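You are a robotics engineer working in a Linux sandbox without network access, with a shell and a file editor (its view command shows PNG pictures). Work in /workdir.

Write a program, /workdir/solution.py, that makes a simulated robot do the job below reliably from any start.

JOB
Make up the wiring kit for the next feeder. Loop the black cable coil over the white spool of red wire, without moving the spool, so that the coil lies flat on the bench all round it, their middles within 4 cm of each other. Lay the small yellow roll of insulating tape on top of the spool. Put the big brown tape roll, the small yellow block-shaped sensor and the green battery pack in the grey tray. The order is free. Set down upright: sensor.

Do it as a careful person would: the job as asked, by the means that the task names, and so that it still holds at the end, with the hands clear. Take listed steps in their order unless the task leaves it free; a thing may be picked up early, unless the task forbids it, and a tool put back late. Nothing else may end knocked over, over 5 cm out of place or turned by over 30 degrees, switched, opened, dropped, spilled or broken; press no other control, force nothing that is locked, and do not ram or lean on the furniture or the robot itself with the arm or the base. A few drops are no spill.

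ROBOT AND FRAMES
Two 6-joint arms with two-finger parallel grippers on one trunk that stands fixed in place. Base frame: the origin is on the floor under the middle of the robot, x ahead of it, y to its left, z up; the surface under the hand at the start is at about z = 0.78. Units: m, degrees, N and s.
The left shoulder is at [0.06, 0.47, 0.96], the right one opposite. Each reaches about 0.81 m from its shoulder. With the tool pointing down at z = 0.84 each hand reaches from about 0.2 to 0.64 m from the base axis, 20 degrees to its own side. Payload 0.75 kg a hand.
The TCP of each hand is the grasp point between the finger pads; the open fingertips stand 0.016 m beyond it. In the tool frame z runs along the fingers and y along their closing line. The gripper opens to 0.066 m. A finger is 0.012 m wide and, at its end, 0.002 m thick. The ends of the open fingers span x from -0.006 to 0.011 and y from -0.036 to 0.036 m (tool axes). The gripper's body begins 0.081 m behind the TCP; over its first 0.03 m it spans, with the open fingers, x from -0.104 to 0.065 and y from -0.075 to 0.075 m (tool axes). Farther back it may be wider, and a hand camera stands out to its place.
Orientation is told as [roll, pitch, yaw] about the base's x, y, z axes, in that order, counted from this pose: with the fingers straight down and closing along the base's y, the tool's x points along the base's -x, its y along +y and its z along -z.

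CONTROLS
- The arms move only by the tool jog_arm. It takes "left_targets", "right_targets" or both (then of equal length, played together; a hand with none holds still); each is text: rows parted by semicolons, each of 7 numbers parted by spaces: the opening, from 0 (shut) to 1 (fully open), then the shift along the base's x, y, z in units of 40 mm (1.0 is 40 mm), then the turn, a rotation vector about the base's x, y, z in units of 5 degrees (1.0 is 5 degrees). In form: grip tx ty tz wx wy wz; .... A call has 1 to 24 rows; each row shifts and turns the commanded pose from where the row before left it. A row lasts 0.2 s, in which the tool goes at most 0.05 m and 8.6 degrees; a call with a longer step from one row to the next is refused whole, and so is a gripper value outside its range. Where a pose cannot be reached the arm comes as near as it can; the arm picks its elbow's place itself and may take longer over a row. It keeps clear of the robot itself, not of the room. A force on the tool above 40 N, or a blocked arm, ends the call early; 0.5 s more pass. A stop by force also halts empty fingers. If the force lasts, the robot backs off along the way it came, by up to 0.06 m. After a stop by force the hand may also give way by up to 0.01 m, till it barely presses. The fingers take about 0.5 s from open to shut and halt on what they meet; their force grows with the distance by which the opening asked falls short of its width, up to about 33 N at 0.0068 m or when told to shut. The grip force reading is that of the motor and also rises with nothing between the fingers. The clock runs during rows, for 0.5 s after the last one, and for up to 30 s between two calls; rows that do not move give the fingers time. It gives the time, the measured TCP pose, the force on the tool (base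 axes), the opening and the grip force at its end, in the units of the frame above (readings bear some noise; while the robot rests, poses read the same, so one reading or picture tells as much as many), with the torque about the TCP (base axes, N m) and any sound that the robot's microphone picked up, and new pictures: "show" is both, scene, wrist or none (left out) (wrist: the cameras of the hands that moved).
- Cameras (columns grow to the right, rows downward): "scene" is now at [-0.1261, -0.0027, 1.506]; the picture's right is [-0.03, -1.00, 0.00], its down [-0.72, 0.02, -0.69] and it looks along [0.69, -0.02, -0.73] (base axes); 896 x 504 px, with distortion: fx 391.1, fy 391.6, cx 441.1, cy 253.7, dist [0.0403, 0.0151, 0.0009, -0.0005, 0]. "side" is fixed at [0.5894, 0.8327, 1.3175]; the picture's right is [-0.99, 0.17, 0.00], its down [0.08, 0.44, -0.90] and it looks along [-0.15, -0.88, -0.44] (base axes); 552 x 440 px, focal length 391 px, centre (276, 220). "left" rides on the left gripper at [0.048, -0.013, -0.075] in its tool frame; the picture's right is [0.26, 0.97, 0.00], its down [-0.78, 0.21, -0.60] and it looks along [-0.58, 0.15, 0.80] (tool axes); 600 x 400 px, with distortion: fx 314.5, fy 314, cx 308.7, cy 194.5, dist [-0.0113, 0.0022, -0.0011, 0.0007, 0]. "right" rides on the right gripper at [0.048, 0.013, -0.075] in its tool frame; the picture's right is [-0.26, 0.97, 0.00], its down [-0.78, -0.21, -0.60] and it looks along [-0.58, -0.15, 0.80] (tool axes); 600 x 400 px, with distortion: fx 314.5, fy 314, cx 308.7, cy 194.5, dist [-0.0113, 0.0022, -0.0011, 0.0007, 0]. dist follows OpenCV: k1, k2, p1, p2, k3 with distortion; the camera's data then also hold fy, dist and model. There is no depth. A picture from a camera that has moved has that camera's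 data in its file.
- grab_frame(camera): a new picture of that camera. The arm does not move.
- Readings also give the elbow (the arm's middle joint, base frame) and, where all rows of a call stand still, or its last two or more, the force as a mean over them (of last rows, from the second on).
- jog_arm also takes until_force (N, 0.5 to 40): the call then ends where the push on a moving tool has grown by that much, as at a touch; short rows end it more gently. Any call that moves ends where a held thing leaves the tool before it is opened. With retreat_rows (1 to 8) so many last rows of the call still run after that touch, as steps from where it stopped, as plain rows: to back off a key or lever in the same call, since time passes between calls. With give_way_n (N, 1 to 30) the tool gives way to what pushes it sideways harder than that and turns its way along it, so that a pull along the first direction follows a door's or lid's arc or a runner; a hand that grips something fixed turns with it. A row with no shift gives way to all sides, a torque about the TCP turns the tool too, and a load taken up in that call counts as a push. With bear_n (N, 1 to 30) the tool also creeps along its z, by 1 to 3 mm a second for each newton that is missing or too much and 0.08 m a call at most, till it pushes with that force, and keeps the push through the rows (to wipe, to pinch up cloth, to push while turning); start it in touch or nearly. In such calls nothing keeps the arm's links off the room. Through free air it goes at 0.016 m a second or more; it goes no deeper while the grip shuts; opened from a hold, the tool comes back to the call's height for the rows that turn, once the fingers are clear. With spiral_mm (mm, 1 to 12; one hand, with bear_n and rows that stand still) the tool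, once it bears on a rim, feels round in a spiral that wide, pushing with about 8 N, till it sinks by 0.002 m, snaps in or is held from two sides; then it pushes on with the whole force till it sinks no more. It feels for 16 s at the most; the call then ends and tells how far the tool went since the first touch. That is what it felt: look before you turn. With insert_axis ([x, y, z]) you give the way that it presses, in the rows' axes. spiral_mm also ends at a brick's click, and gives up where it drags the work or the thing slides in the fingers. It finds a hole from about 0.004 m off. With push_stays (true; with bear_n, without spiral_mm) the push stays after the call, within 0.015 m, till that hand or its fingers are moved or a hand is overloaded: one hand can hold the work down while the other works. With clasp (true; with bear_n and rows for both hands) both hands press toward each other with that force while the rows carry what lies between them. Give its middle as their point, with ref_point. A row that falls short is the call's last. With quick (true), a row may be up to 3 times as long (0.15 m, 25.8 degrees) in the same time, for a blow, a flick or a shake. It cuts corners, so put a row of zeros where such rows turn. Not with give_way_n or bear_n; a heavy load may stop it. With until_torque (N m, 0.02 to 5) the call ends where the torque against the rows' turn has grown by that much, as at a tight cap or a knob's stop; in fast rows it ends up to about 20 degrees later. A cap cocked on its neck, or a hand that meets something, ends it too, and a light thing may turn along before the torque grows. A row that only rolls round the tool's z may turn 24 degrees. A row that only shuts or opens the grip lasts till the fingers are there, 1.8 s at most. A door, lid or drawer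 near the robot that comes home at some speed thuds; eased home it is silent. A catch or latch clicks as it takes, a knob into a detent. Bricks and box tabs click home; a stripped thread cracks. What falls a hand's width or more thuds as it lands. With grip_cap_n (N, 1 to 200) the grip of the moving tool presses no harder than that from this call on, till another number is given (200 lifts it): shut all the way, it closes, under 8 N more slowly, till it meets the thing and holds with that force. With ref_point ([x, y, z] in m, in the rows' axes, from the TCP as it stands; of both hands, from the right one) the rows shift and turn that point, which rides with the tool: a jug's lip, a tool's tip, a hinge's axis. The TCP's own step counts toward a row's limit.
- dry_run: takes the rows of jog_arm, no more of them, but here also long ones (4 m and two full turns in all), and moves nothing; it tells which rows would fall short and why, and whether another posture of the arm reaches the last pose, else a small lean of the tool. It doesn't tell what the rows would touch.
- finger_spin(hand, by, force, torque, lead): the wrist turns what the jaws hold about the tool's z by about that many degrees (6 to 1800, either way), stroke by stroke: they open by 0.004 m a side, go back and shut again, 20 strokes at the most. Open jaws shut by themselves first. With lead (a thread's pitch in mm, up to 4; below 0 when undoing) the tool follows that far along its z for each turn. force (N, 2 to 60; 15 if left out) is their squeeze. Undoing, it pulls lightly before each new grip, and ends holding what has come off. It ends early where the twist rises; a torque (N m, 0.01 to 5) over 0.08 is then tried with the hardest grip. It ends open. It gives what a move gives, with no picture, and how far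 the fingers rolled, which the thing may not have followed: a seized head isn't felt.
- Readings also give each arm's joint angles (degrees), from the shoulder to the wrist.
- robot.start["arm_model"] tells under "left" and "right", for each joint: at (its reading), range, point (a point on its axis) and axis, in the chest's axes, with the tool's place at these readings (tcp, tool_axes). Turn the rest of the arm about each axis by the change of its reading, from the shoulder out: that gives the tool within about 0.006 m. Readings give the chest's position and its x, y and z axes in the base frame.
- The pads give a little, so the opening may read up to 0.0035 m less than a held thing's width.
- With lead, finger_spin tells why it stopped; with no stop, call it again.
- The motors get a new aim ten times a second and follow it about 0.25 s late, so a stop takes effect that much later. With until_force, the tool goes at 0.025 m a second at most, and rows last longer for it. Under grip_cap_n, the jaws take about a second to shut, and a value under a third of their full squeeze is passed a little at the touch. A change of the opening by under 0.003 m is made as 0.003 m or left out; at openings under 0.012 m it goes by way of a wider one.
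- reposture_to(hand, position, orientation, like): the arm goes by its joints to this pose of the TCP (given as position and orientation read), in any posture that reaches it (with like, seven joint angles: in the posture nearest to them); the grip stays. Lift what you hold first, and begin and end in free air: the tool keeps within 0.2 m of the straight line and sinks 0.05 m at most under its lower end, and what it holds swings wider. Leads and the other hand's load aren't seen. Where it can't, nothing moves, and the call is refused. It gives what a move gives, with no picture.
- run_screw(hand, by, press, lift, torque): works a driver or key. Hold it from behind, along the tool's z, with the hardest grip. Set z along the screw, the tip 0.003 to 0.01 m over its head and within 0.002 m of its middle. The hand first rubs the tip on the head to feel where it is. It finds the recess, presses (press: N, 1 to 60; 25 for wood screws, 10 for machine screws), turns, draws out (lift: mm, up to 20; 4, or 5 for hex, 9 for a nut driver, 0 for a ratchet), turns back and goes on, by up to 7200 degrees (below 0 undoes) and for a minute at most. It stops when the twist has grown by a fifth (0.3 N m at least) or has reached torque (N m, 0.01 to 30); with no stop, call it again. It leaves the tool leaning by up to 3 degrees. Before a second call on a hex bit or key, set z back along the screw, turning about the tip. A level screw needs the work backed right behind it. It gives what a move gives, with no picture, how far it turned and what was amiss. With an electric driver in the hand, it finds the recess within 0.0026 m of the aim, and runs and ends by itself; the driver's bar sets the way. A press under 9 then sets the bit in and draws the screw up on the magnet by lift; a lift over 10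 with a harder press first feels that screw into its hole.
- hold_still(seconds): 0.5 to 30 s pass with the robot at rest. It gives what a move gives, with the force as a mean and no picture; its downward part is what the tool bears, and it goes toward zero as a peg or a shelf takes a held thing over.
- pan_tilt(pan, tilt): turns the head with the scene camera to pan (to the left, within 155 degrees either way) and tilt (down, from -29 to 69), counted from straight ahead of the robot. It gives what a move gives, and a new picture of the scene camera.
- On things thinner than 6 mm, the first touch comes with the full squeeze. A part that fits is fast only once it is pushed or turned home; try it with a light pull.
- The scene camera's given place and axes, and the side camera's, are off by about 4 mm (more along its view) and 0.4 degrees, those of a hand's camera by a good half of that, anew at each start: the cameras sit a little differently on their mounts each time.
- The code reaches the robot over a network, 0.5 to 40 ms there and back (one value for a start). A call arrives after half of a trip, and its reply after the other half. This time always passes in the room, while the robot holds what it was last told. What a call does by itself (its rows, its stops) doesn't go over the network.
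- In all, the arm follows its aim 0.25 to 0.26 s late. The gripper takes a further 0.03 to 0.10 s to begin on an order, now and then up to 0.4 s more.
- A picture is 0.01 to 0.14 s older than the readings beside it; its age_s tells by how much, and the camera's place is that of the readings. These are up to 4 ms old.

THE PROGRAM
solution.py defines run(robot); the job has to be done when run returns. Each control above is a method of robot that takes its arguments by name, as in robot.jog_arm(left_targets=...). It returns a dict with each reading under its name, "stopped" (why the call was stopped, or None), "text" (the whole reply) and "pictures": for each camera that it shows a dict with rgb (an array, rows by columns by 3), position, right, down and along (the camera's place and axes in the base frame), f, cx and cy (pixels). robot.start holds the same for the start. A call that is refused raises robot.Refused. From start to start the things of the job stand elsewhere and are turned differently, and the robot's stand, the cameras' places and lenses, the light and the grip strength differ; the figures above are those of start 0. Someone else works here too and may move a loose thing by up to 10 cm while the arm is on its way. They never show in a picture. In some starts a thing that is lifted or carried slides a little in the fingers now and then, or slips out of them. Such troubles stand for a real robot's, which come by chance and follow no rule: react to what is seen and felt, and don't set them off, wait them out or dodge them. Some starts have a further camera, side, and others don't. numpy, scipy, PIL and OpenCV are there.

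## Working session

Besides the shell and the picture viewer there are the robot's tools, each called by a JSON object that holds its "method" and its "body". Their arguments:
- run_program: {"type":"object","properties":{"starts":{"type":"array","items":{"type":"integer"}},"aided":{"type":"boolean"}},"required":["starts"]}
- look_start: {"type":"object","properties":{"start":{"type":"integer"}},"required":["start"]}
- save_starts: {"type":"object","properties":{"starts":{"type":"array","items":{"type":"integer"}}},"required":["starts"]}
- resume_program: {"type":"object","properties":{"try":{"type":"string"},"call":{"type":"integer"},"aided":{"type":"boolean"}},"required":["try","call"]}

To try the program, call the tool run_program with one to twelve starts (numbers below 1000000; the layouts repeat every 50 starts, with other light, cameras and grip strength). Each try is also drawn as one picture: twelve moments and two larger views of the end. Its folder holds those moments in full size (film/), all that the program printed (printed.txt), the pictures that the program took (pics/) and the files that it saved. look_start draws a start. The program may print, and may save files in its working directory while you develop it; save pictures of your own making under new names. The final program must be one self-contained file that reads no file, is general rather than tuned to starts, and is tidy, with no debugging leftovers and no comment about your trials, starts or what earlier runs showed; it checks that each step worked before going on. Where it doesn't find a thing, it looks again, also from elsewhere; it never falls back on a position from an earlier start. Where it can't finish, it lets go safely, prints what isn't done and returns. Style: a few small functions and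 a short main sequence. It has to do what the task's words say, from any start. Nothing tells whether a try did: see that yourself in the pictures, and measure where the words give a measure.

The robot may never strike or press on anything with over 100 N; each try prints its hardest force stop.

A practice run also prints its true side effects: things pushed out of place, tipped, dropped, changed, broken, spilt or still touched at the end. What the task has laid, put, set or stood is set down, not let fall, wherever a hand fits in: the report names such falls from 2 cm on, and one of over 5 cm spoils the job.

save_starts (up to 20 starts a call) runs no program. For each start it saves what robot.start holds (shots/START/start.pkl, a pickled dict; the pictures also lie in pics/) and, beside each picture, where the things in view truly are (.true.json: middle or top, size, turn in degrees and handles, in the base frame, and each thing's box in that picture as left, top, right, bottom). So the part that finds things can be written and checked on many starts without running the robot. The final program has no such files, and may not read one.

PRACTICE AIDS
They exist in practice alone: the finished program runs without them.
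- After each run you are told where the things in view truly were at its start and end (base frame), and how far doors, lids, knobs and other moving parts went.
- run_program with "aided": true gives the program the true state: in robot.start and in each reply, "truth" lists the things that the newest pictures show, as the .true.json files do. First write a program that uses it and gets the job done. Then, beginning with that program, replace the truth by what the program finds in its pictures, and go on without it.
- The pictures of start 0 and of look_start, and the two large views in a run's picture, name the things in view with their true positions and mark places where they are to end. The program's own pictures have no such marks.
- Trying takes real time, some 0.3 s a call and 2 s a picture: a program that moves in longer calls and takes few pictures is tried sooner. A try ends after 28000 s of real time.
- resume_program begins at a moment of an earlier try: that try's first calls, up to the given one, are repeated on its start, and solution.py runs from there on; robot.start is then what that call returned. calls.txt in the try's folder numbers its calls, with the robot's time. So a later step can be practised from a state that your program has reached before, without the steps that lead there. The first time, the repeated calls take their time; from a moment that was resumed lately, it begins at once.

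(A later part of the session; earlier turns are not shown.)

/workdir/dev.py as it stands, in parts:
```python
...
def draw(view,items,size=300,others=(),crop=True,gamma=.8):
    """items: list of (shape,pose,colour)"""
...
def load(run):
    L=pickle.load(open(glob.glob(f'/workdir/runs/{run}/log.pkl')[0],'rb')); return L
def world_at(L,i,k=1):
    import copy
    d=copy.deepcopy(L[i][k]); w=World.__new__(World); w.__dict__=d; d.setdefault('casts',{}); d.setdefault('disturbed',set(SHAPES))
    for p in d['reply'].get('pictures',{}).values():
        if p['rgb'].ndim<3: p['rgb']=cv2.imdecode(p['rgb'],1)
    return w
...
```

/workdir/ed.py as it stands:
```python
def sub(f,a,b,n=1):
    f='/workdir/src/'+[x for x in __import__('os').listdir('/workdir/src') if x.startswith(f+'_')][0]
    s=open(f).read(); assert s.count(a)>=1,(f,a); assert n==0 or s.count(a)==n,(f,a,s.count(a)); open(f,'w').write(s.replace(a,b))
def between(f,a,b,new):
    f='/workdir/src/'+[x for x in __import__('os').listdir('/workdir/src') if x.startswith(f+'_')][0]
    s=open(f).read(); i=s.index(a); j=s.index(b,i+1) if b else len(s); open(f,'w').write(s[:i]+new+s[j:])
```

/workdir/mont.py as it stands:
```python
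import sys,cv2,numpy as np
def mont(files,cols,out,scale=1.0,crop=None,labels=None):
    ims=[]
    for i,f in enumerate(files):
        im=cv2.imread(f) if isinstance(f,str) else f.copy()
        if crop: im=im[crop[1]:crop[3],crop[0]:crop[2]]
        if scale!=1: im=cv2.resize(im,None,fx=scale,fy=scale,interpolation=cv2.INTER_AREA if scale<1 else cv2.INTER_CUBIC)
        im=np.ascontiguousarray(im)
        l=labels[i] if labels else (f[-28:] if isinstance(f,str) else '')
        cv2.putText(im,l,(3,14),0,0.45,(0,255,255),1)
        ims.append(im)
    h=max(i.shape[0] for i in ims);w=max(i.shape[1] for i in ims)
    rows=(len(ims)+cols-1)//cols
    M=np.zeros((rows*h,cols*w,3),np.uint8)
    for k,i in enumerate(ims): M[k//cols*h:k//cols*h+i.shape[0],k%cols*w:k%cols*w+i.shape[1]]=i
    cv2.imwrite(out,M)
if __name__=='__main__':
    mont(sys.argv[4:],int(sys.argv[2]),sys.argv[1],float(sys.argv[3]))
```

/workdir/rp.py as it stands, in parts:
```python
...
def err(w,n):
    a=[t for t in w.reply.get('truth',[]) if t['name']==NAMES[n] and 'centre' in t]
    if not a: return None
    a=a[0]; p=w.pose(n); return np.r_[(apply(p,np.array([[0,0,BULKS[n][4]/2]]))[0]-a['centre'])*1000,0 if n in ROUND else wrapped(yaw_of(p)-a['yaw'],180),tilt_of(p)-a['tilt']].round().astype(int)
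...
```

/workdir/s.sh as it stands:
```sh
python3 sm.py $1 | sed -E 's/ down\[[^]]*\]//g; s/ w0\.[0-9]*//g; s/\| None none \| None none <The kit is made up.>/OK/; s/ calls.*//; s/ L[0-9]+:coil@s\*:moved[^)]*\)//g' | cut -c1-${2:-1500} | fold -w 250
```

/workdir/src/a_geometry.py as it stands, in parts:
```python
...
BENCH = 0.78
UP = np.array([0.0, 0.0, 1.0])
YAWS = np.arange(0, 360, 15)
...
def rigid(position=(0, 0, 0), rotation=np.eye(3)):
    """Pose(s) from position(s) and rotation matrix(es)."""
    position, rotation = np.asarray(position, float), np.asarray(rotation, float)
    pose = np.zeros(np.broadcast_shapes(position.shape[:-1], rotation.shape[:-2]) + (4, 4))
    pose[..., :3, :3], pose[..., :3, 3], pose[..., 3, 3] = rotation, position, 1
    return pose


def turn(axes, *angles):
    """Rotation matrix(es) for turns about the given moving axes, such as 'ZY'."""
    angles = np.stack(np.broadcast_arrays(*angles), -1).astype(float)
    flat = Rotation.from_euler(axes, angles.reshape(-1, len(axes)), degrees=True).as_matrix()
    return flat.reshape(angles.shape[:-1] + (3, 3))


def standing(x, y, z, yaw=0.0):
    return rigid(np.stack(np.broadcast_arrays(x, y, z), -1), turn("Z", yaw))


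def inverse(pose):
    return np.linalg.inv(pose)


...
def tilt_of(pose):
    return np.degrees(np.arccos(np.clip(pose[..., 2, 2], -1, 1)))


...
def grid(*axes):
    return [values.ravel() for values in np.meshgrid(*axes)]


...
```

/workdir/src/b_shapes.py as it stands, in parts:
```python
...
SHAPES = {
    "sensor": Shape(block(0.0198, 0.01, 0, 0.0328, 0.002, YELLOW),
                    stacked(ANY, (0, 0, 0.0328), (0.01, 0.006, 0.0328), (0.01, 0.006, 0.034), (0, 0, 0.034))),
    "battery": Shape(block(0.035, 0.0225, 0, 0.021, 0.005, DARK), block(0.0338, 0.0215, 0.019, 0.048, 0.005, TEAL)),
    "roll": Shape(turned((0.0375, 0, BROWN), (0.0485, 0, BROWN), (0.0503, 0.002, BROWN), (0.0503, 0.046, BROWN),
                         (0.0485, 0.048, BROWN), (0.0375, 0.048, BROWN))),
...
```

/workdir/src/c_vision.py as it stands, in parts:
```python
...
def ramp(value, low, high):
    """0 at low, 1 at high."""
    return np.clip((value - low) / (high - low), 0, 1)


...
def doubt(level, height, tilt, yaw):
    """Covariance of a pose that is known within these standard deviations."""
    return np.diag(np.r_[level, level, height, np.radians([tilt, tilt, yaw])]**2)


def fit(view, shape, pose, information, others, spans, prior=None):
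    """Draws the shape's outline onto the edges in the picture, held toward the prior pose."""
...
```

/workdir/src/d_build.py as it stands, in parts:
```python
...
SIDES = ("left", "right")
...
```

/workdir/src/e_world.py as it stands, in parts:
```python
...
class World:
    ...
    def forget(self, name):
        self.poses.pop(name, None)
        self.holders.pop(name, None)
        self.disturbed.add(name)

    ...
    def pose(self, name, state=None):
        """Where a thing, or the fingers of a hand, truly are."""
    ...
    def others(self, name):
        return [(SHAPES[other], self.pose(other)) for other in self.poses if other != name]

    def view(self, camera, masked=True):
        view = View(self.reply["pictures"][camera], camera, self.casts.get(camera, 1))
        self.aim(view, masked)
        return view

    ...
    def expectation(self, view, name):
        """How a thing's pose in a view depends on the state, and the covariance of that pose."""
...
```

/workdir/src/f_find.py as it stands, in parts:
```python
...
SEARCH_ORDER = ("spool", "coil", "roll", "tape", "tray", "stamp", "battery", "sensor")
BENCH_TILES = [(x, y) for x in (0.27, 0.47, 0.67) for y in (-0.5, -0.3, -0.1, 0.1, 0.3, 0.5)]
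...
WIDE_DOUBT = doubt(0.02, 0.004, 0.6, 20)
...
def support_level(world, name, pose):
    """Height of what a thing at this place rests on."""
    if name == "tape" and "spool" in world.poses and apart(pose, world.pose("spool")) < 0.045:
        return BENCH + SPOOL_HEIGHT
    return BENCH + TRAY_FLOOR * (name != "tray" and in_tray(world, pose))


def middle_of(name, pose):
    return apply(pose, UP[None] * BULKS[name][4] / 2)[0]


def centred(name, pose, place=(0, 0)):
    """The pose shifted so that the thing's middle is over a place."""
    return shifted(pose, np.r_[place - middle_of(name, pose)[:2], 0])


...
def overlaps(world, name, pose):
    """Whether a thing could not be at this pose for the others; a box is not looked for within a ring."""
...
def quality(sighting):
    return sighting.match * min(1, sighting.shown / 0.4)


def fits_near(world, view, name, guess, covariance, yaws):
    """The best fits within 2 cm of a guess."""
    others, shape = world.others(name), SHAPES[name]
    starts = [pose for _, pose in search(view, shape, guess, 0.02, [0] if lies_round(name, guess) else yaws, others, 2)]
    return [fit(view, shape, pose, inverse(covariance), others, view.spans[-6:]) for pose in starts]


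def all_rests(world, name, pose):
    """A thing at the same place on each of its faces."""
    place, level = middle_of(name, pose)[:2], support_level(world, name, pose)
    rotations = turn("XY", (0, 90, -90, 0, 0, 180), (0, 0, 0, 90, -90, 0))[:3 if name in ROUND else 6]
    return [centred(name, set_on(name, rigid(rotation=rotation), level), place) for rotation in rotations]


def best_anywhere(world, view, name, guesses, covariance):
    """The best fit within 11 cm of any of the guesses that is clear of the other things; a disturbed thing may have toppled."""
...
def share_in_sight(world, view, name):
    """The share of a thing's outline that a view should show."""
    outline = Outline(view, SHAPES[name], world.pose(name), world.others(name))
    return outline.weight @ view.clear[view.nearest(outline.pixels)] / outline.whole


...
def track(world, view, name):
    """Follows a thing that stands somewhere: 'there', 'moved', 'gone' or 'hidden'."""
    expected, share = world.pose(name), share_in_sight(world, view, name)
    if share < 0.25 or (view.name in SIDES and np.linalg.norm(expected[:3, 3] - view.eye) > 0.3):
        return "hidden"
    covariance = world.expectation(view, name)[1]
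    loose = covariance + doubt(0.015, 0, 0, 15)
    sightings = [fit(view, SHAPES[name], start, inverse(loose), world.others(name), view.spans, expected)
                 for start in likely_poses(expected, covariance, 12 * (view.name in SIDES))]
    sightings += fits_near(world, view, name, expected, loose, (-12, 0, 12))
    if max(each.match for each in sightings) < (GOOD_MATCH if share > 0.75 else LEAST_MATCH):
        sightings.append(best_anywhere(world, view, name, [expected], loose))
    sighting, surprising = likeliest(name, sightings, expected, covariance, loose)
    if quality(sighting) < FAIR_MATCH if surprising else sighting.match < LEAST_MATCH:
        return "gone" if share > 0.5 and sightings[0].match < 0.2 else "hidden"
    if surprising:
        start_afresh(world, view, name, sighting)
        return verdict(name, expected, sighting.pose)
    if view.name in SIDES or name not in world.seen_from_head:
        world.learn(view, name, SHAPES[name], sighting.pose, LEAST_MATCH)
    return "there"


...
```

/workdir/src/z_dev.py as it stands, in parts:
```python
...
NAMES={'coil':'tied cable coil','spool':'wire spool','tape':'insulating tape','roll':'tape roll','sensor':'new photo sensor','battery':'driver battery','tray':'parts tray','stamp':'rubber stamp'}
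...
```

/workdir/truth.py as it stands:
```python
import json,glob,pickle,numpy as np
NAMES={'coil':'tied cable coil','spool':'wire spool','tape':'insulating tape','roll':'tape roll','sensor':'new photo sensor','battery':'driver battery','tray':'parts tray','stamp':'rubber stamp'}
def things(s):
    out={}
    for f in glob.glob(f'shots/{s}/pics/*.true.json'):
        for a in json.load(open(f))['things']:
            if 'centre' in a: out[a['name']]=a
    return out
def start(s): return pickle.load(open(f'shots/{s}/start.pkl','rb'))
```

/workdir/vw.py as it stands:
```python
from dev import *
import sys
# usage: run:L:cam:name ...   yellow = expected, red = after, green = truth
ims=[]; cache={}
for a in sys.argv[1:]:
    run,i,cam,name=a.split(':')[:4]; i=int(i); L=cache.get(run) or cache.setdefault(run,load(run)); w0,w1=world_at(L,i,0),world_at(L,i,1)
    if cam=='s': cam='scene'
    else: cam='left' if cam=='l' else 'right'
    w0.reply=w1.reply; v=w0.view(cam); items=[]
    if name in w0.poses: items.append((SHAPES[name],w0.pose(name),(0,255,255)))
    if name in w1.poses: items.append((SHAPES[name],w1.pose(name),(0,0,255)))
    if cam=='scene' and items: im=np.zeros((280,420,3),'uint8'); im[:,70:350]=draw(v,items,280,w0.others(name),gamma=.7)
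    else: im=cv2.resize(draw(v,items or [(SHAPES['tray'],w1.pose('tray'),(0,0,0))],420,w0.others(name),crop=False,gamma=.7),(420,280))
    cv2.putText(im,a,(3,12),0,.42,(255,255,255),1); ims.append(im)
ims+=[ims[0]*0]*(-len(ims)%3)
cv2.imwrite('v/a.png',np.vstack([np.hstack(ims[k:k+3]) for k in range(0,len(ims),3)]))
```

View /workdir/v/a.png

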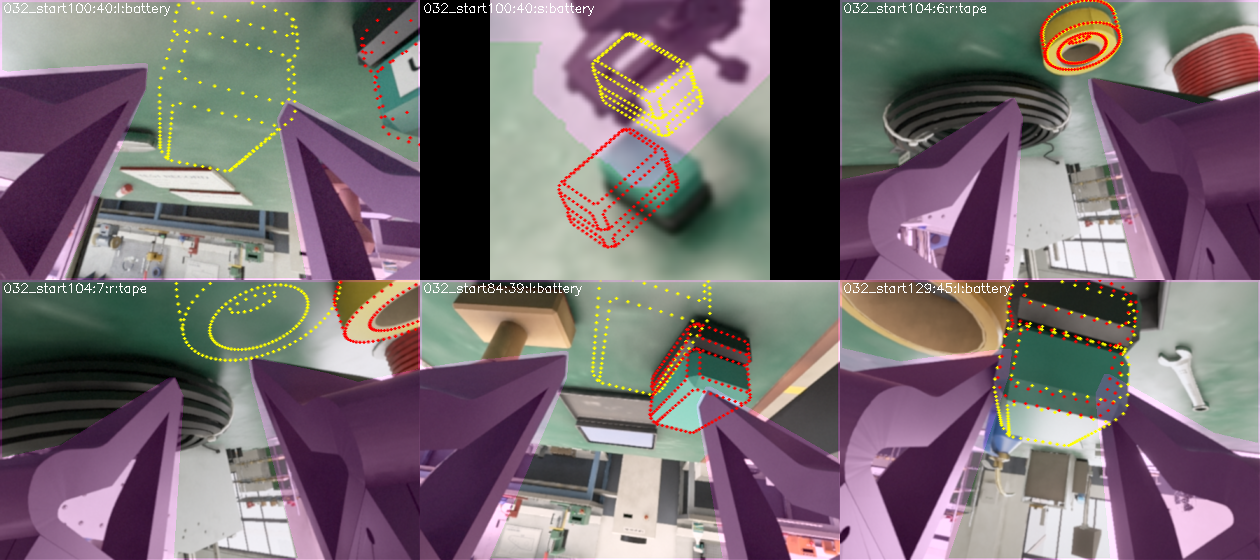

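```bash
cd /workdir; export OMP_NUM_THREADS=1; grep -E "L(37|38) " runs/032_start100/out.txt | cut -c1-400; python3 vw.py 032_start100:38:l:battery 032_start100:39:l:battery 032_start100:39:s:battery; cat > o5.py <<'E'
from dev import *
import dev
_l=dev.likeliest
def lk(name,ss,*a):
    r=_l(name,ss,*a); print([(round(s.match,2),round(s.shown,2)) for s in ss],r[1]); return r
dev.likeliest=lk
L=load('032_start100'); w=world_at(L,39,0); v=w.view('left'); print(share_in_sight(w,v,'battery'),track(w,v,'battery'))
E
python3 o5.py; cat > o6.py <<'E'
import glob,re,collections
c=collections.Counter()
for f in sorted(glob.glob('runs/02[5-9]*/out.txt')+glob.glob('runs/03*/out.txt')):
    name=None
    for l in open(f):
        if l.startswith('PLAN'): name=l.split()[1]; k=0; side=l.split()[2][0]; skip=name=='tray' and '032' in f
        elif 'shut' in l or l.startswith('Setback'): name=None
        elif name and re.match(r'  L\d+ ',l) and 'survey' not in l:
            if skip: skip=False; continue
            k+=1; h=f'{name[:4]}@{side}' in l; s=f'{name[:4]}@s' in l
            c[name,k,'hand' if h else 'head' if s else 'none']+=1
for k in sorted(c): print(k,c[k],end='; ')
E
python3 o6.py
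```

```text
  L37 c176 t362 l spoo@s:0.51/0.6 coil@s:0.62/0.9 roll@s:0.79/0.9 tape@s:0.69/1.0 tray@s:0.61/0.7 stam@s:0.76/1.0 batt@s:0.65/1.0 sens@s:0.67/1.0 roll@l:0.80/0.7e(1,-3,1) tray@l:0.73/1.0e(1,-2,0,-0d) sens@l:0.71/1.0e(0,-2,2,0d)
  L38 c180 t373 l spoo@s:0.52/0.6 coil@s:0.63/0.9 roll@s:0.78/0.8 tape@s:0.69/1.0 tray@s:0.61/0.7 stam@s:0.76/1.0 batt@s:0.83/0.1 sens@s:0.66/1.0 batt@l:0.79/0.8e(3,1,0,-1d)
[(np.float64(0.02), np.float64(0.52)), (np.float64(0.06), np.float64(0.37)), (np.float64(0.02), np.float64(0.71)), (np.float64(0.72), np.float64(0.13))] True
0.45613035465496293 hidden
('battery', 1, 'hand') 65; ('battery', 2, 'hand') 62; ('battery', 2, 'none') 1; ('battery', 3, 'hand') 62; ('coil', 1, 'hand') 57; ('coil', 2, 'hand') 54; ('coil', 2, 'head') 3; ('coil', 3, 'hand') 54; ('roll', 1, 'hand') 55; ('roll', 2, 'hand') 55; ('roll', 3, 'hand') 52; ('sensor', 1, 'hand') 83; ('sensor', 2, 'hand') 79; ('sensor', 2, 'head') 1; ('sensor', 3, 'hand') 74; ('tape', 1, 'hand') 62; ('tape', 2, 'hand') 59; ('tape', 3, 'hand') 55; ('tray', 1, 'hand') 30; ('tray', 2, 'hand') 23; ('tray', 3, 'hand') 23; 
```

View /workdir/v/a.png

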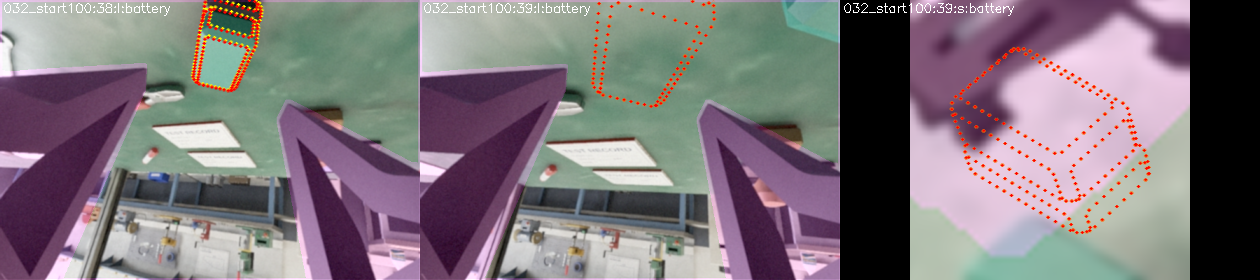

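```bash
cd /workdir; export OMP_NUM_THREADS=1; cat > o7.py <<'E'
import dev,sys,os
from dev import *
from multiprocessing import Pool
from rp import err
def one(run):
    L=load(run); out=[]
    for i in range(1,len(L)):
        w=world_at(L,i,0); cams=list(w.reply['pictures']); side=[c for c in cams if c in SIDES]
        if not side or L[i][0]['reply']['time']!=L[i][1]['reply']['time']: continue
        for cam in ('scene',side[0]):
            v=w.view(cam)
            for n in [n for n in SEARCH_ORDER if n in w.poses and not w.holders[n]]:
                e=w.pose(n); sh=share_in_sight(w,v,n)
                if .25<=sh<=.5 and not (cam in SIDES and np.linalg.norm(e[:3,3]-v.eye)>.3):
                    cov=w.expectation(v,n)[1]+doubt(.015,0,0,15)
                    m=fit(v,SHAPES[n],e,inverse(cov),w.others(n),v.spans).match
                    if m<.2:
                        er=err(w,n); r=track(w,v,n)
                        if r=='hidden': out.append(f'L{i}:{n}@{cam[0]} {sh:.2f} {m:.2f} {er}')
    return run+' '+' | '.join(out)
if __name__=='__main__':
    runs=[os.path.basename(d) for a in sys.argv[1:] for d in sorted(glob.glob(f'runs/{a}*'))]
    with Pool(2) as P:
        for l in P.imap(one,runs): print(l)
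E
time timeout 575 python3 o7.py 032 026
```

```text
032_start100 L39:battery@l 0.46 0.02 [91 23  0  0  0]
032_start104 L7:coil@r 0.44 0.17 [ 3  6 -1  0  0]
032_start105 
032_start126 
032_start129 
032_start79 
032_start82 L21:spool@r 0.25 0.15 [ 2 -5  0  0  0]
032_start83 
032_start84 
032_start85 L20:spool@r 0.28 0.20 [-1 -1  0  0  0]
032_start86 L18:sensor@l 0.31 0.00 [ 1 -4  0 -1  0]
032_start87 L23:roll@s 0.42 0.00 [ -2 -96   0   0   0] | L27:battery@s 0.29 0.19 [-2  5  0  0  0]
026_start60 
026_start62 
026_start63 
026_start64 
026_start65 L16:sensor@r 0.42 0.01 [   6 -473    3   89   90] | L21:battery@l 0.32 0.16 [4 3 0 0 0] | L41:sensor@s 0.47 0.16 [-1 -2  2  0  0] | L42:sensor@s 0.33 0.18 [-1 -2  2  0  0]
026_start66 L17:spool@r 0.40 0.18 [ 4 -4  0  0  0]
026_start67 L22:tape@s 0.29 0.00 [-4 -5  1  0  0]
026_start68 
026_start69 
026_start70 
026_start71 
026_start72 
real	3m8.991s
user	5m41.818s
sys	0m18.732s
```

```bash
cd /workdir; cat > e1.py <<'E'
from ed import *
sub('f','''"gone" if share > 0.5 and sightings[0].match < 0.2 else "hidden"''','''"gone" if sightings[0].match < 0.2 * ramp(share, 0.33, 0.55) else "hidden"''')
E
python3 e1.py; ls runs | sed 's/_.*//' | uniq -c | tr '\n' ' '; echo; grep -c "" /dev/null; grep -HE "slipped out|slid in the|thud" runs/0{1,2}*/out.txt runs/030*/out.txt runs/032*/out.txt | grep -v "02[78]_" | cut -c1-150 | head -40
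```

```text
      1 003       3 005       1 006       1 007       2 008       3 009       2 010       4 011       8 012       1 013       1 014      10 015       4 016       1 017       6 018      10 019       6 020       6 021      12 022       6 023       5 024      12 025      12 026       4 029       4 030       6 031      12 032 
0
runs/016_start19/out.txt:    !! 16 None ['heard: thud']
runs/016_start19/out.txt:    !! 131 None ['heard: thud']
runs/016_start19/out.txt:    !! 220 None ['heard: thud']
runs/016_start20/out.txt:    !! 19 None ['heard: thud']
runs/016_start20/out.txt:    !! 149 None ['heard: thud']
runs/016_start20/out.txt:    !! 204 None ['heard: thud']
runs/016_start20/out.txt:    !! 270 None ['heard: thud']
runs/016_start21/out.txt:    !! 18 None ['heard: thud']
runs/016_start23/out.txt:    !! 81 None ['heard: thud']
runs/016_start23/out.txt:    !! 137 None ['heard: thud']
runs/016_start23/out.txt:    !! 158 None ['heard: thud']
runs/018_start20/out.txt:    !! 18 None ['heard: thud']
runs/018_start20/out.txt:    !! 136 None ['heard: thud']
runs/018_start20/out.txt:    !! 214 None ['heard: thud']
runs/018_start21/out.txt:    !! 17 None ['heard: thud']
runs/018_start21/out.txt:    !! 68 None ['heard: thud']
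runs/018_start21/out.txt:    !! 135 None ['heard: thud']
runs/018_start21/out.txt:    !! 197 None ['heard: thud']
runs/018_start21/out.txt:    !! 262 None ['heard: thud']
runs/018_start23/out.txt:    !! 19 None ['heard: thud']
runs/018_start24/out.txt:    !! 167 None ['heard: thud']
runs/018_start26/out.txt:    !! 39 None ['heard: thud']
runs/018_start26/out.txt:    !! 97 None ['heard: thud']
runs/018_start26/out.txt:    !! 169 None ['heard: thud']
runs/018_start26/out.txt:    !! 227 None ['heard: thud']
runs/019_start19/out.txt:    !! 155 stopped in row 8 (left hand): the held thing left the tool; the commanded pose is now the measured one ['heard: th
runs/020_start3/out.txt:Setback: the roll slid in the fingers
runs/021_start12/out.txt:Setback: the sensor slid in the fingers
runs/021_start22/out.txt:    !! 188 stopped in row 8 (left hand): the held thing left the tool; the commanded pose is now the measured one ['heard: th
```

```bash
cd /workdir; grep -HE "left the tool|slipped out|slid in" runs/*/out.txt | cut -c1-130; for r in 019_start19 021_start22; do grep -B4 -A5 "left the tool" runs/$r/out.txt | cut -c1-330; done
```

```text
runs/008_start1/out.txt:    !! 39 stopped in row 3 (right hand): the held thing left the tool; the commanded pose is now the measu
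runs/008_start1/out.txt:R the right arm stopped: stopped in row 3 (right hand): the held thing left the tool; the commanded pose i
runs/008_start8/out.txt:    !! 37 stopped in row 5 (right hand): the held thing left the tool; the commanded pose is now the measu
runs/008_start8/out.txt:R the right arm stopped: stopped in row 5 (right hand): the held thing left the tool; the commanded pose i
runs/008_start8/out.txt:    !! 55 stopped in row 7 (right hand): the held thing left the tool; the commanded pose is now the measu
runs/008_start8/out.txt:R the right arm stopped: stopped in row 7 (right hand): the held thing left the tool; the commanded pose i
runs/008_start8/out.txt:    !! 75 stopped in row 7 (right hand): the held thing left the tool; the commanded pose is now the measu
runs/008_start8/out.txt:R the right arm stopped: stopped in row 7 (right hand): the held thing left the tool; the commanded pose i
runs/008_start8/out.txt:    !! 166 stopped in row 7 (right hand): the held thing left the tool; the commanded pose is now the meas
runs/008_start8/out.txt:R the right arm stopped: stopped in row 7 (right hand): the held thing left the tool; the commanded pose i
runs/009_start8/out.txt:    !! 85 stopped in row 9 (right hand): the held thing left the tool; the commanded pose is now the measu
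runs/009_start8/out.txt:R the right arm stopped: stopped in row 9 (right hand): the held thing left the tool; the commanded pose i
runs/012_start12/out.txt:    !! 195 stopped in row 5 (left hand): the held thing left the tool; the commanded pose is now the meas
runs/012_start12/out.txt:the left arm stopped: stopped in row 5 (left hand): the held thing left the tool; the commanded pose is n
runs/019_start19/out.txt:    !! 155 stopped in row 8 (left hand): the held thing left the tool; the commanded pose is now the meas
runs/019_start19/out.txt:Setback: the left arm stopped: stopped in row 8 (left hand): the held thing left the tool; the commanded 
runs/019_start25/out.txt:    !! 82 stopped in row 8 (right hand): the held thing left the tool; the commanded pose is now the meas
runs/019_start25/out.txt:Setback: the right arm stopped: stopped in row 8 (right hand): the held thing left the tool; the commande
runs/019_start28/out.txt:    !! 170 stopped in row 6 (left hand): the held thing left the tool; the commanded pose is now the meas
runs/019_start28/out.txt:Setback: the left arm stopped: stopped in row 6 (left hand): the held thing left the tool; the commanded 
runs/020_start3/out.txt:Setback: the roll slid in the fingers
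runs/021_start12/out.txt:    !! 103 stopped in row 5 (left hand): the held thing left the tool; the commanded pose is now the meas
runs/021_start12/out.txt:Setback: the left arm stopped: stopped in row 5 (left hand): the held thing left the tool; the commanded 
runs/021_start12/out.txt:Setback: the sensor slid in the fingers
runs/021_start22/out.txt:    !! 188 stopped in row 8 (left hand): the held thing left the tool; the commanded pose is now the meas
runs/021_start22/out.txt:Setback: the left arm stopped: stopped in row 8 (left hand): the held thing left the tool; the commanded 
runs/022_start24/out.txt:    !! 152 stopped in row 6 (left hand): the held thing left the tool; the commanded pose is now the meas
runs/022_start24/out.txt:Setback: the left arm stopped: stopped in row 6 (left hand): the held thing left the tool; the commanded 
runs/022_start33/out.txt:    !! 172 stopped in row 6 (left hand): the held thing left the tool; the commanded pose is now the meas
runs/022_start33/out.txt:Setback: the left arm stopped: stopped in row 6 (left hand): the held thing left the tool; the commanded 
runs/024_start1/out.txt:    !! 76 stopped in row 14 (right hand): the held thing left the tool; the commanded pose is now the meas
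runs/024_start1/out.txt:Setback: the right arm stopped: stopped in row 14 (right hand): the held thing left the tool; the commande
runs/025_start56/out.txt:    !! 175 stopped in row 5 (left hand): the held thing left the tool; the commanded pose is now the meas
runs/025_start56/out.txt:Setback: the left arm stopped: stopped in row 5 (left hand): the held thing left the tool; the commanded 
  L36 c147 t299 l spoo@s:0.51/0.6 coil@s:0.76/0.9 roll@s:0.67/0.9 tape@s:0.74/1.0 tray@s:0.62/1.0 batt@s:0.68/0.8 sens@s:0.59/0.7 batt@l:0.75/0.8e(10,3,0,-0d)
  L37 c149 t303 l spoo@s:0.51/0.6 coil@s:0.77/0.9 roll@s:0.66/0.9 tape@s:0.73/1.0 tray@s:0.61/1.0 sens@s:0.58/0.8 batt@l:0.81/0.6e(10,3,-1,-0d)
  L38 c152 t308 l spoo@s:0.52/0.6 coil@s:0.76/0.9 roll@s:0.66/0.9 tape@s:0.74/1.0 tray@s:0.61/1.0 sens@s:0.59/0.8 batt@l:0.56/0.9e(10,2,-1,-0d)
    shut c153 width 0.0445 32.9
    !! 155 stopped in row 8 (left hand): the held thing left the tool; the commanded pose is now the measured one ['heard: thud']
Setback: the left arm stopped: stopped in row 8 (left hand): the held thing left the tool; the commanded pose is now the measured one
  L39 c160 t323 survey spoo@s:0.52/0.6 coil@s:0.75/0.9 roll@s:0.66/0.9 tape@s:0.74/1.0 tray@s:0.61/1.0 stam@s:0.76/1.0 batt@s:found0.66/1.0e(9,2,0,-0d) sens@s:0.59/0.7
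PLAN battery left cost 1.7 tilt 15 w 0.045 q [-29.  29.  48.   6.  57. -21.] goal [0.593 0.191 0.784]
  L40 c163 t332 l spoo@s:0.52/0.6 coil@s:0.77/0.9 roll@s:0.66/0.9 tape@s:0.74/1.0 tray@s:0.62/1.0 batt@s:0.69/0.8 sens@s:0.59/0.7 batt@l:0.71/0.9e(10,2,0,-0d)
  L41 c165 t336 l spoo@s:0.52/0.6 coil@s:0.76/0.9 roll@s:0.66/0.9 tape@s:0.74/1.0 tray@s:0.61/1.0 sens@s:0.58/0.8 batt@l:0.84/0.6e(10,1,0,-0d)
  L42 c169 t343 l spoo@s:0.51/0.6 coil@s:0.78/0.9 roll@s:0.66/0.9 tape@s:0.74/1.0 tray@s:0.61/1.0 sens@s:0.58/0.8 batt@l:0.57/0.9e(10,1,0,-0d)
  L41 c180 t362 l spoo@s:0.56/0.6 coil@s:0.65/0.9 roll@s:0.80/1.0 tape@s:0.73/1.0 tray@s:0.58/0.9 batt@s:0.63/1.0 sens@s:0.67/0.9 stam@l:0.51/0.6e(0,1,-5,2d) batt@l:0.55/1.0e(0,0,0,0d)
  L42 c182 t366 l spoo@s:0.55/0.6 coil@s:0.64/0.9 roll@s:0.79/1.0 tape@s:0.73/1.0 tray@s:0.57/0.9 batt@s:0.53/0.4 sens@s:0.64/0.9 batt@l:0.88/0.5e(-1,0,0,-0d)
  L43 c185 t371 l spoo@s:0.53/0.6 coil@s:0.66/0.9 roll@s:0.80/1.0 tape@s:0.73/1.0 tray@s:0.58/0.8 sens@s:0.63/0.9 batt@l:0.57/0.9e(-2,1,0,-0d)
    shut c186 width 0.0444 32.9
    !! 188 stopped in row 8 (left hand): the held thing left the tool; the commanded pose is now the measured one ['heard: thud']
Setback: the left arm stopped: stopped in row 8 (left hand): the held thing left the tool; the commanded pose is now the measured one
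  L44 c194 t388 survey spoo@s:0.53/0.6 coil@s:0.64/0.9 roll@s:0.80/1.0 tape@s:0.72/1.0 tray@s:0.60/0.9 stam@s:0.79/1.0 batt@s:found0.61/1.0e(1,-1,0,0d) sens@s:0.60/0.9
PLAN battery left cost 1.5 tilt 23 w 0.045 q [-44.  32.  55.  15.  49. -39.] goal [0.52  0.076 0.784]
  L45 c198 t401 l spoo@s:0.55/0.6 coil@s:0.65/0.9 roll@s:0.80/1.0 tape@s:0.74/1.0 tray@s:0.59/0.8 batt@s:0.62/1.0 sens@s:0.63/0.9 stam@l:0.45/0.5e(0,3,-5,2d) batt@l:0.69/0.8e(-1,-1,0,0d)
  L46 c200 t405 l spoo@s:0.54/0.6 coil@s:0.67/0.9 roll@s:0.80/1.0 tape@s:0.72/1.0 tray@s:0.59/0.8 batt@s:0.56/0.4 sens@s:0.61/0.9 batt@l:0.87/0.5e(-1,-1,0,0d)
  L47 c203 t410 l spoo@s:0.54/0.6 coil@s:0.63/0.9 roll@s:0.79/1.0 tape@s:0.72/1.0 tray@s:0.61/0.8 sens@s:0.62/0.9 batt@l:0.59/0.9e(-1,0,0,0d)
```

```bash
cd /workdir; export OMP_NUM_THREADS=1; for r in 76 78; do ./s.sh 031_start$r 4000 | tail -n +1 | cut -c1-260 | tail -7; done; cat x2.py; grep -n "tilt 0/39\|/17)" runs/031_start7[68]/out.txt | cut -c1-60 | head -8
```

```text
== 031_start76 | tray l0.2 t-0 | tape l3.6 t42 <DROP tape 0.3 c 34> !! 35 None ['heard: thud'] <dropped on purpose> L9:tape@s:found0.75/1.0e(1,4,1) | tape l3.6 t42 | coil r6.4 t-11 <DROP coil 0.3 c 94> <dropped on purpose> L22:coil@s:found0.73/1.0e(3
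,5,-1) | coil r6.5 t-11 sag21 | roll l1.0 t10 <DROP roll 0.6 c 158> <dropped on purpose> L35:roll@s:found0.38/0.9e(7,6,-13 tilt 0/17) L35:roll@l:found0.02/0.7e(7,6,-13 tilt 0/17) L35:roll@l:found0.16/0.8e(7,6,-13 tilt 0/17) L35:roll@l:found0.24/0.8e(
7,6,-13 tilt 0/17) L35:roll@l:found0.42/0.7e(7,6,-13 tilt 0/17) L35:roll@r:found0.01/0.7e(7,6,-13 tilt 0/17) L35:roll@r:found0.29/0.4e(7,6,-13 tilt 0/17) L35:roll@r:found1.03/0.0e(7,6,-13 tilt 0/17) L35:roll@r:found0.34/0.5e(7,6,-13 tilt 0/17) | NUDG
E l0.4 t20 | sensor l0.3 t0 <DROP sensor 0.3 c 217> !! 218 None ['heard: thud'] <dropped on purpose> L42:sens@s:found0.61/1.0e(0,7,1,-0d) | sensor l0.4 t7 | battery l0.3 t8 <DROP battery 0.6 c 266> <dropped on purpose> L55:batt@s:found0.42/1.0e(16,13
,-18,37d tilt 90/39) L55:sens@s:moved0.70/1.0e(0,5,2,-0d) L55:batt@l:found0.14/1.0e(16,13,-18,37d tilt 90/39) L55:batt@l:found0.28/1.0e(16,13,-18,37d tilt 90/39) L55:batt@l:found0.40/0.5e(16,13,-18,37d tilt 90/39) L55:batt@l:found0.39/0.4e(16,13,-18,
37d tilt 90/39) L55:batt@r:found0.24/1.0e(16,13,-18,37d tilt 90/39) L55:batt@r:found0.37/0.3e(16,13,-18,37d tilt 90/39) L55:batt@r:found0.15/1.0e(16,13,-18,37d tilt 90/39) L55:batt@r:found0.22/0.9e(16,13,-18,37d tilt 90/39) | None none <Not done: the
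 battery pack is not in the tray> <cpu 271
0/90) <the sensor (moved)> L39:roll@s:found0.28/0.8 L39:roll@l:found0.03/0.2 L39:roll@l:found0.33/0.3 L39:roll@l:found0.17/0.8 L39:roll@l:found0.32/0.7 L39:roll@r:found0.00/0.5 L39:roll@r:found0.32/0.1 L39:roll@r:found0.00/0.0 L39:roll@r:found0.31/0.
3 | sensor l3.2 t-29 L49:roll@s:found0.27/0.7 L49:roll@l:found0.01/0.9 L49:roll@l:found0.35/0.5e(-30,19,13 tilt 90/17) L49:roll@l:found0.16/0.8e(-30,19,13 tilt 90/17) L49:roll@l:found0.28/0.7e(-30,19,13 tilt 90/17) L49:roll@r:found0.00/0.5e(-30,19,13
 tilt 90/17) L49:roll@r:found0.32/0.1e(-30,19,13 tilt 90/17) L49:roll@r:found0.00/0.0e(-30,19,13 tilt 90/17) L49:roll@r:found0.29/0.3e(-30,19,13 tilt 90/17) | battery l2.8 t15 L50:roll@s:gone0.19/1.0e(-30,19,13 tilt 90/17) L51:roll@s:gone0.18/1.0e(-2
8,17,13 tilt 90/17) L52:roll@s:gone0.18/1.0e(-28,17,13 tilt 90/17) L53:roll@s:gone0.16/0.9e(-27,17,13 tilt 90/17) <DROP battery 0.3 c 331> <dropped on purpose> L54:roll@s:gone0.18/1.0e(-28,17,13 tilt 90/17) L54:roll@s:found0.27/0.7 L54:batt@s:found0.
49/1.0e(2,-3,0,0d) L54:roll@l:found0.01/0.3 L54:roll@l:found0.34/0.3 L54:roll@l:found0.20/0.7 L54:roll@l:found0.27/0.7 L54:roll@r:found0.00/0.5 L54:roll@r:found0.32/0.1 L54:roll@r:found0.12/0.0 L54:roll@r:found0.28/0.3 | battery l1.9 t15 L63:roll@s:f
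ound0.31/0.8 L63:roll@l:found0.02/1.0 L63:roll@l:found0.36/0.3 L63:roll@l:found0.16/0.7 L63:roll@l:found0.17/0.7 L63:roll@r:found0.00/0.6 L63:roll@r:found0.26/0.3 L63:roll@r:found0.00/0.0 L63:roll@r:found0.27/0.3 | None none <Not done: the tape roll 
is not in the tray> <cpu 378
_carry=carry; DROPPED=set()
def carry(arm,*a,**k):
    name=arm.load
    if name not in DROPPED and name in ('sensor','battery','tape','roll','coil'):
        DROPPED.add(name); rng=np.random.default_rng(int(abs(arm.tool[0,3])*1e6))
        goal=plan_setting_down(arm,False); hover=arm.raised(shifted(goal@inverse(arm.world.pose(name))@arm.tool,UP*.065))
        k=rng.choice([0,.3,.6,1]) if name in KIT else rng.choice([0,.3]); st=step_between(arm.tool,hover)*k; st[3:]+=rng.normal(size=3)*[.25,.25,0]*(name in BOXES)
        arm.travel(stepped(arm.tool,st),.01); say('DROP',name,k,'c',CALLS[0])
        try: arm.set_opening(arm.world.width(arm.side)+.02)
        except Setback: pass
        arm.set_opening(0); raise Setback('dropped on purpose')
    return _carry(arm,*a,**k)
runs/031_start76/out.txt:64:  L35 c190 t434 survey spoo@s:0.
runs/031_start78/out.txt:88:  L49 c314 t759 survey spoo@s:0.
runs/031_start78/out.txt:90:  L50 c318 t775 l spoo@s:0.52/0.
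runs/031_start78/out.txt:91:  L51 c321 t782 l spoo@s:0.53/0.
runs/031_start78/out.txt:92:  L52 c326 t794 l spoo@s:0.52/0.
runs/031_start78/out.txt:94:  L53 c330 t803 l spoo@s:0.52/0.
runs/031_start78/out.txt:98:  L54 c363 t893 survey spoo@s:0.
```

```bash
cd /workdir; export OMP_NUM_THREADS=1; cat > o8.py <<'E'
from dev import *
import dev
from rp import err
def leaning(world,view,name,flats):
    ways,angles=grid(np.arange(0,360,45),(15,35))
    out=[]
    for flat in flats:
        place,level=middle_of(name,flat.pose)[:2],support_level(world,name,flat.pose)
        for lean in turn('ZYZ',ways,angles,-ways):
            rotation=lean@flat.pose[:3,:3]
            pose=centred(name,rigid(UP*(level-(SHAPES[name].corners@rotation[2]).min()),rotation),place)
            out+=fits_near(world,view,name,pose,doubt(.02,.005,10,20),(-30,0,30))
    return sorted([s for s in out if not overlaps(world,name,s.pose)],key=quality)[::-1]
ims=[]
for run,i,name in (('031_start76',35,'roll'),('031_start76',36,'roll'),('031_start76',55,'battery'),('031_start78',39,'roll'),('031_start78',49,'roll'),('031_start78',63,'roll')):
    L=load(run); w=world_at(L,i,1); w.forget(name); v=w.view('scene')
    tr=[t for t in w.reply['truth'] if t['name']==NAMES[name]]
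    t0=time.time(); flat=best_anywhere(w,v,name,[standing(x,y,BENCH) for x,y in BENCH_TILES],WIDE_DOUBT); t1=time.time()
    flats=sorted([s for r in all_rests(w,name,flat.pose) for s in fits_near(w,v,name,r,WIDE_DOUBT,YAWS[:12])],key=quality)[::-1][:4]
    ls=leaning(w,v,name,flats); 
    print(run,i,name,tr and (tr[0]['centre'],tr[0]['tilt']),'flat',round(quality(flat),2),middle_of(name,flat.pose).round(3),[(round(quality(s),2),round(tilt_of(s.pose)),*middle_of(name,s.pose).round(3).tolist()) for s in ls[:3]],round(t1-t0,1),round(time.time()-t1,1))
    ims.append(draw(v,[(SHAPES[name],flat.pose,(0,255,255)),(SHAPES[name],ls[0].pose,(0,0,255))],300,w.others(name),gamma=.7))
cv2.imwrite('v/a.png',np.hstack(ims))
E
python3 o8.py 2>&1 | sed 's/np.float64//g'
```

```text
031_start76 35 roll ([0.532, 0.181, 0.821], 17) flat 0.42 [0.543 0.189 0.804] [((0.69), 16, 0.535, 0.186, 0.819), ((0.69), 16, 0.534, 0.185, 0.82), ((0.69), 15, 0.536, 0.186, 0.819)] 1.8 7.4
031_start76 36 roll ([0.532, 0.181, 0.821], 17) flat 0.16 [ 0.148 -0.593  0.804] [((0.59), 65, 0.165, -0.567, 0.833), ((0.42), 111, 0.161, -0.571, 0.832), ((0.4), 106, 0.156, -0.576, 0.833)] 2.4 10.9
031_start76 55 battery ([0.459, 0.267, 0.821], 39) flat 0.43 [0.445 0.265 0.802] [((0.55), 51, 0.455, 0.271, 0.822), ((0.54), 145, 0.421, 0.243, 0.816), ((0.53), 165, 0.429, 0.24, 0.811)] 5.4 8.6
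031_start78 39 roll ([0.571, 0.116, 0.821], 17) flat 0.27 [0.571 0.112 0.804] [((0.46), 22, 0.572, 0.111, 0.818), ((0.45), 22, 0.57, 0.11, 0.819), ((0.44), 22, 0.572, 0.112, 0.818)] 2.3 9.5
031_start78 49 roll ([0.571, 0.116, 0.821], 17) flat 0.29 [0.571 0.112 0.804] [((0.46), 22, 0.572, 0.112, 0.818), ((0.46), 22, 0.572, 0.113, 0.818), ((0.45), 22, 0.572, 0.112, 0.818)] 2.3 8.5
031_start78 63 roll ([0.573, 0.111, 0.82], 17) flat 0.29 [0.573 0.11  0.804] [((0.42), 21, 0.57, 0.108, 0.819), ((0.42), 62, 0.548, 0.103, 0.839), ((0.41), 20, 0.57, 0.108, 0.819)] 2.2 8.7
```

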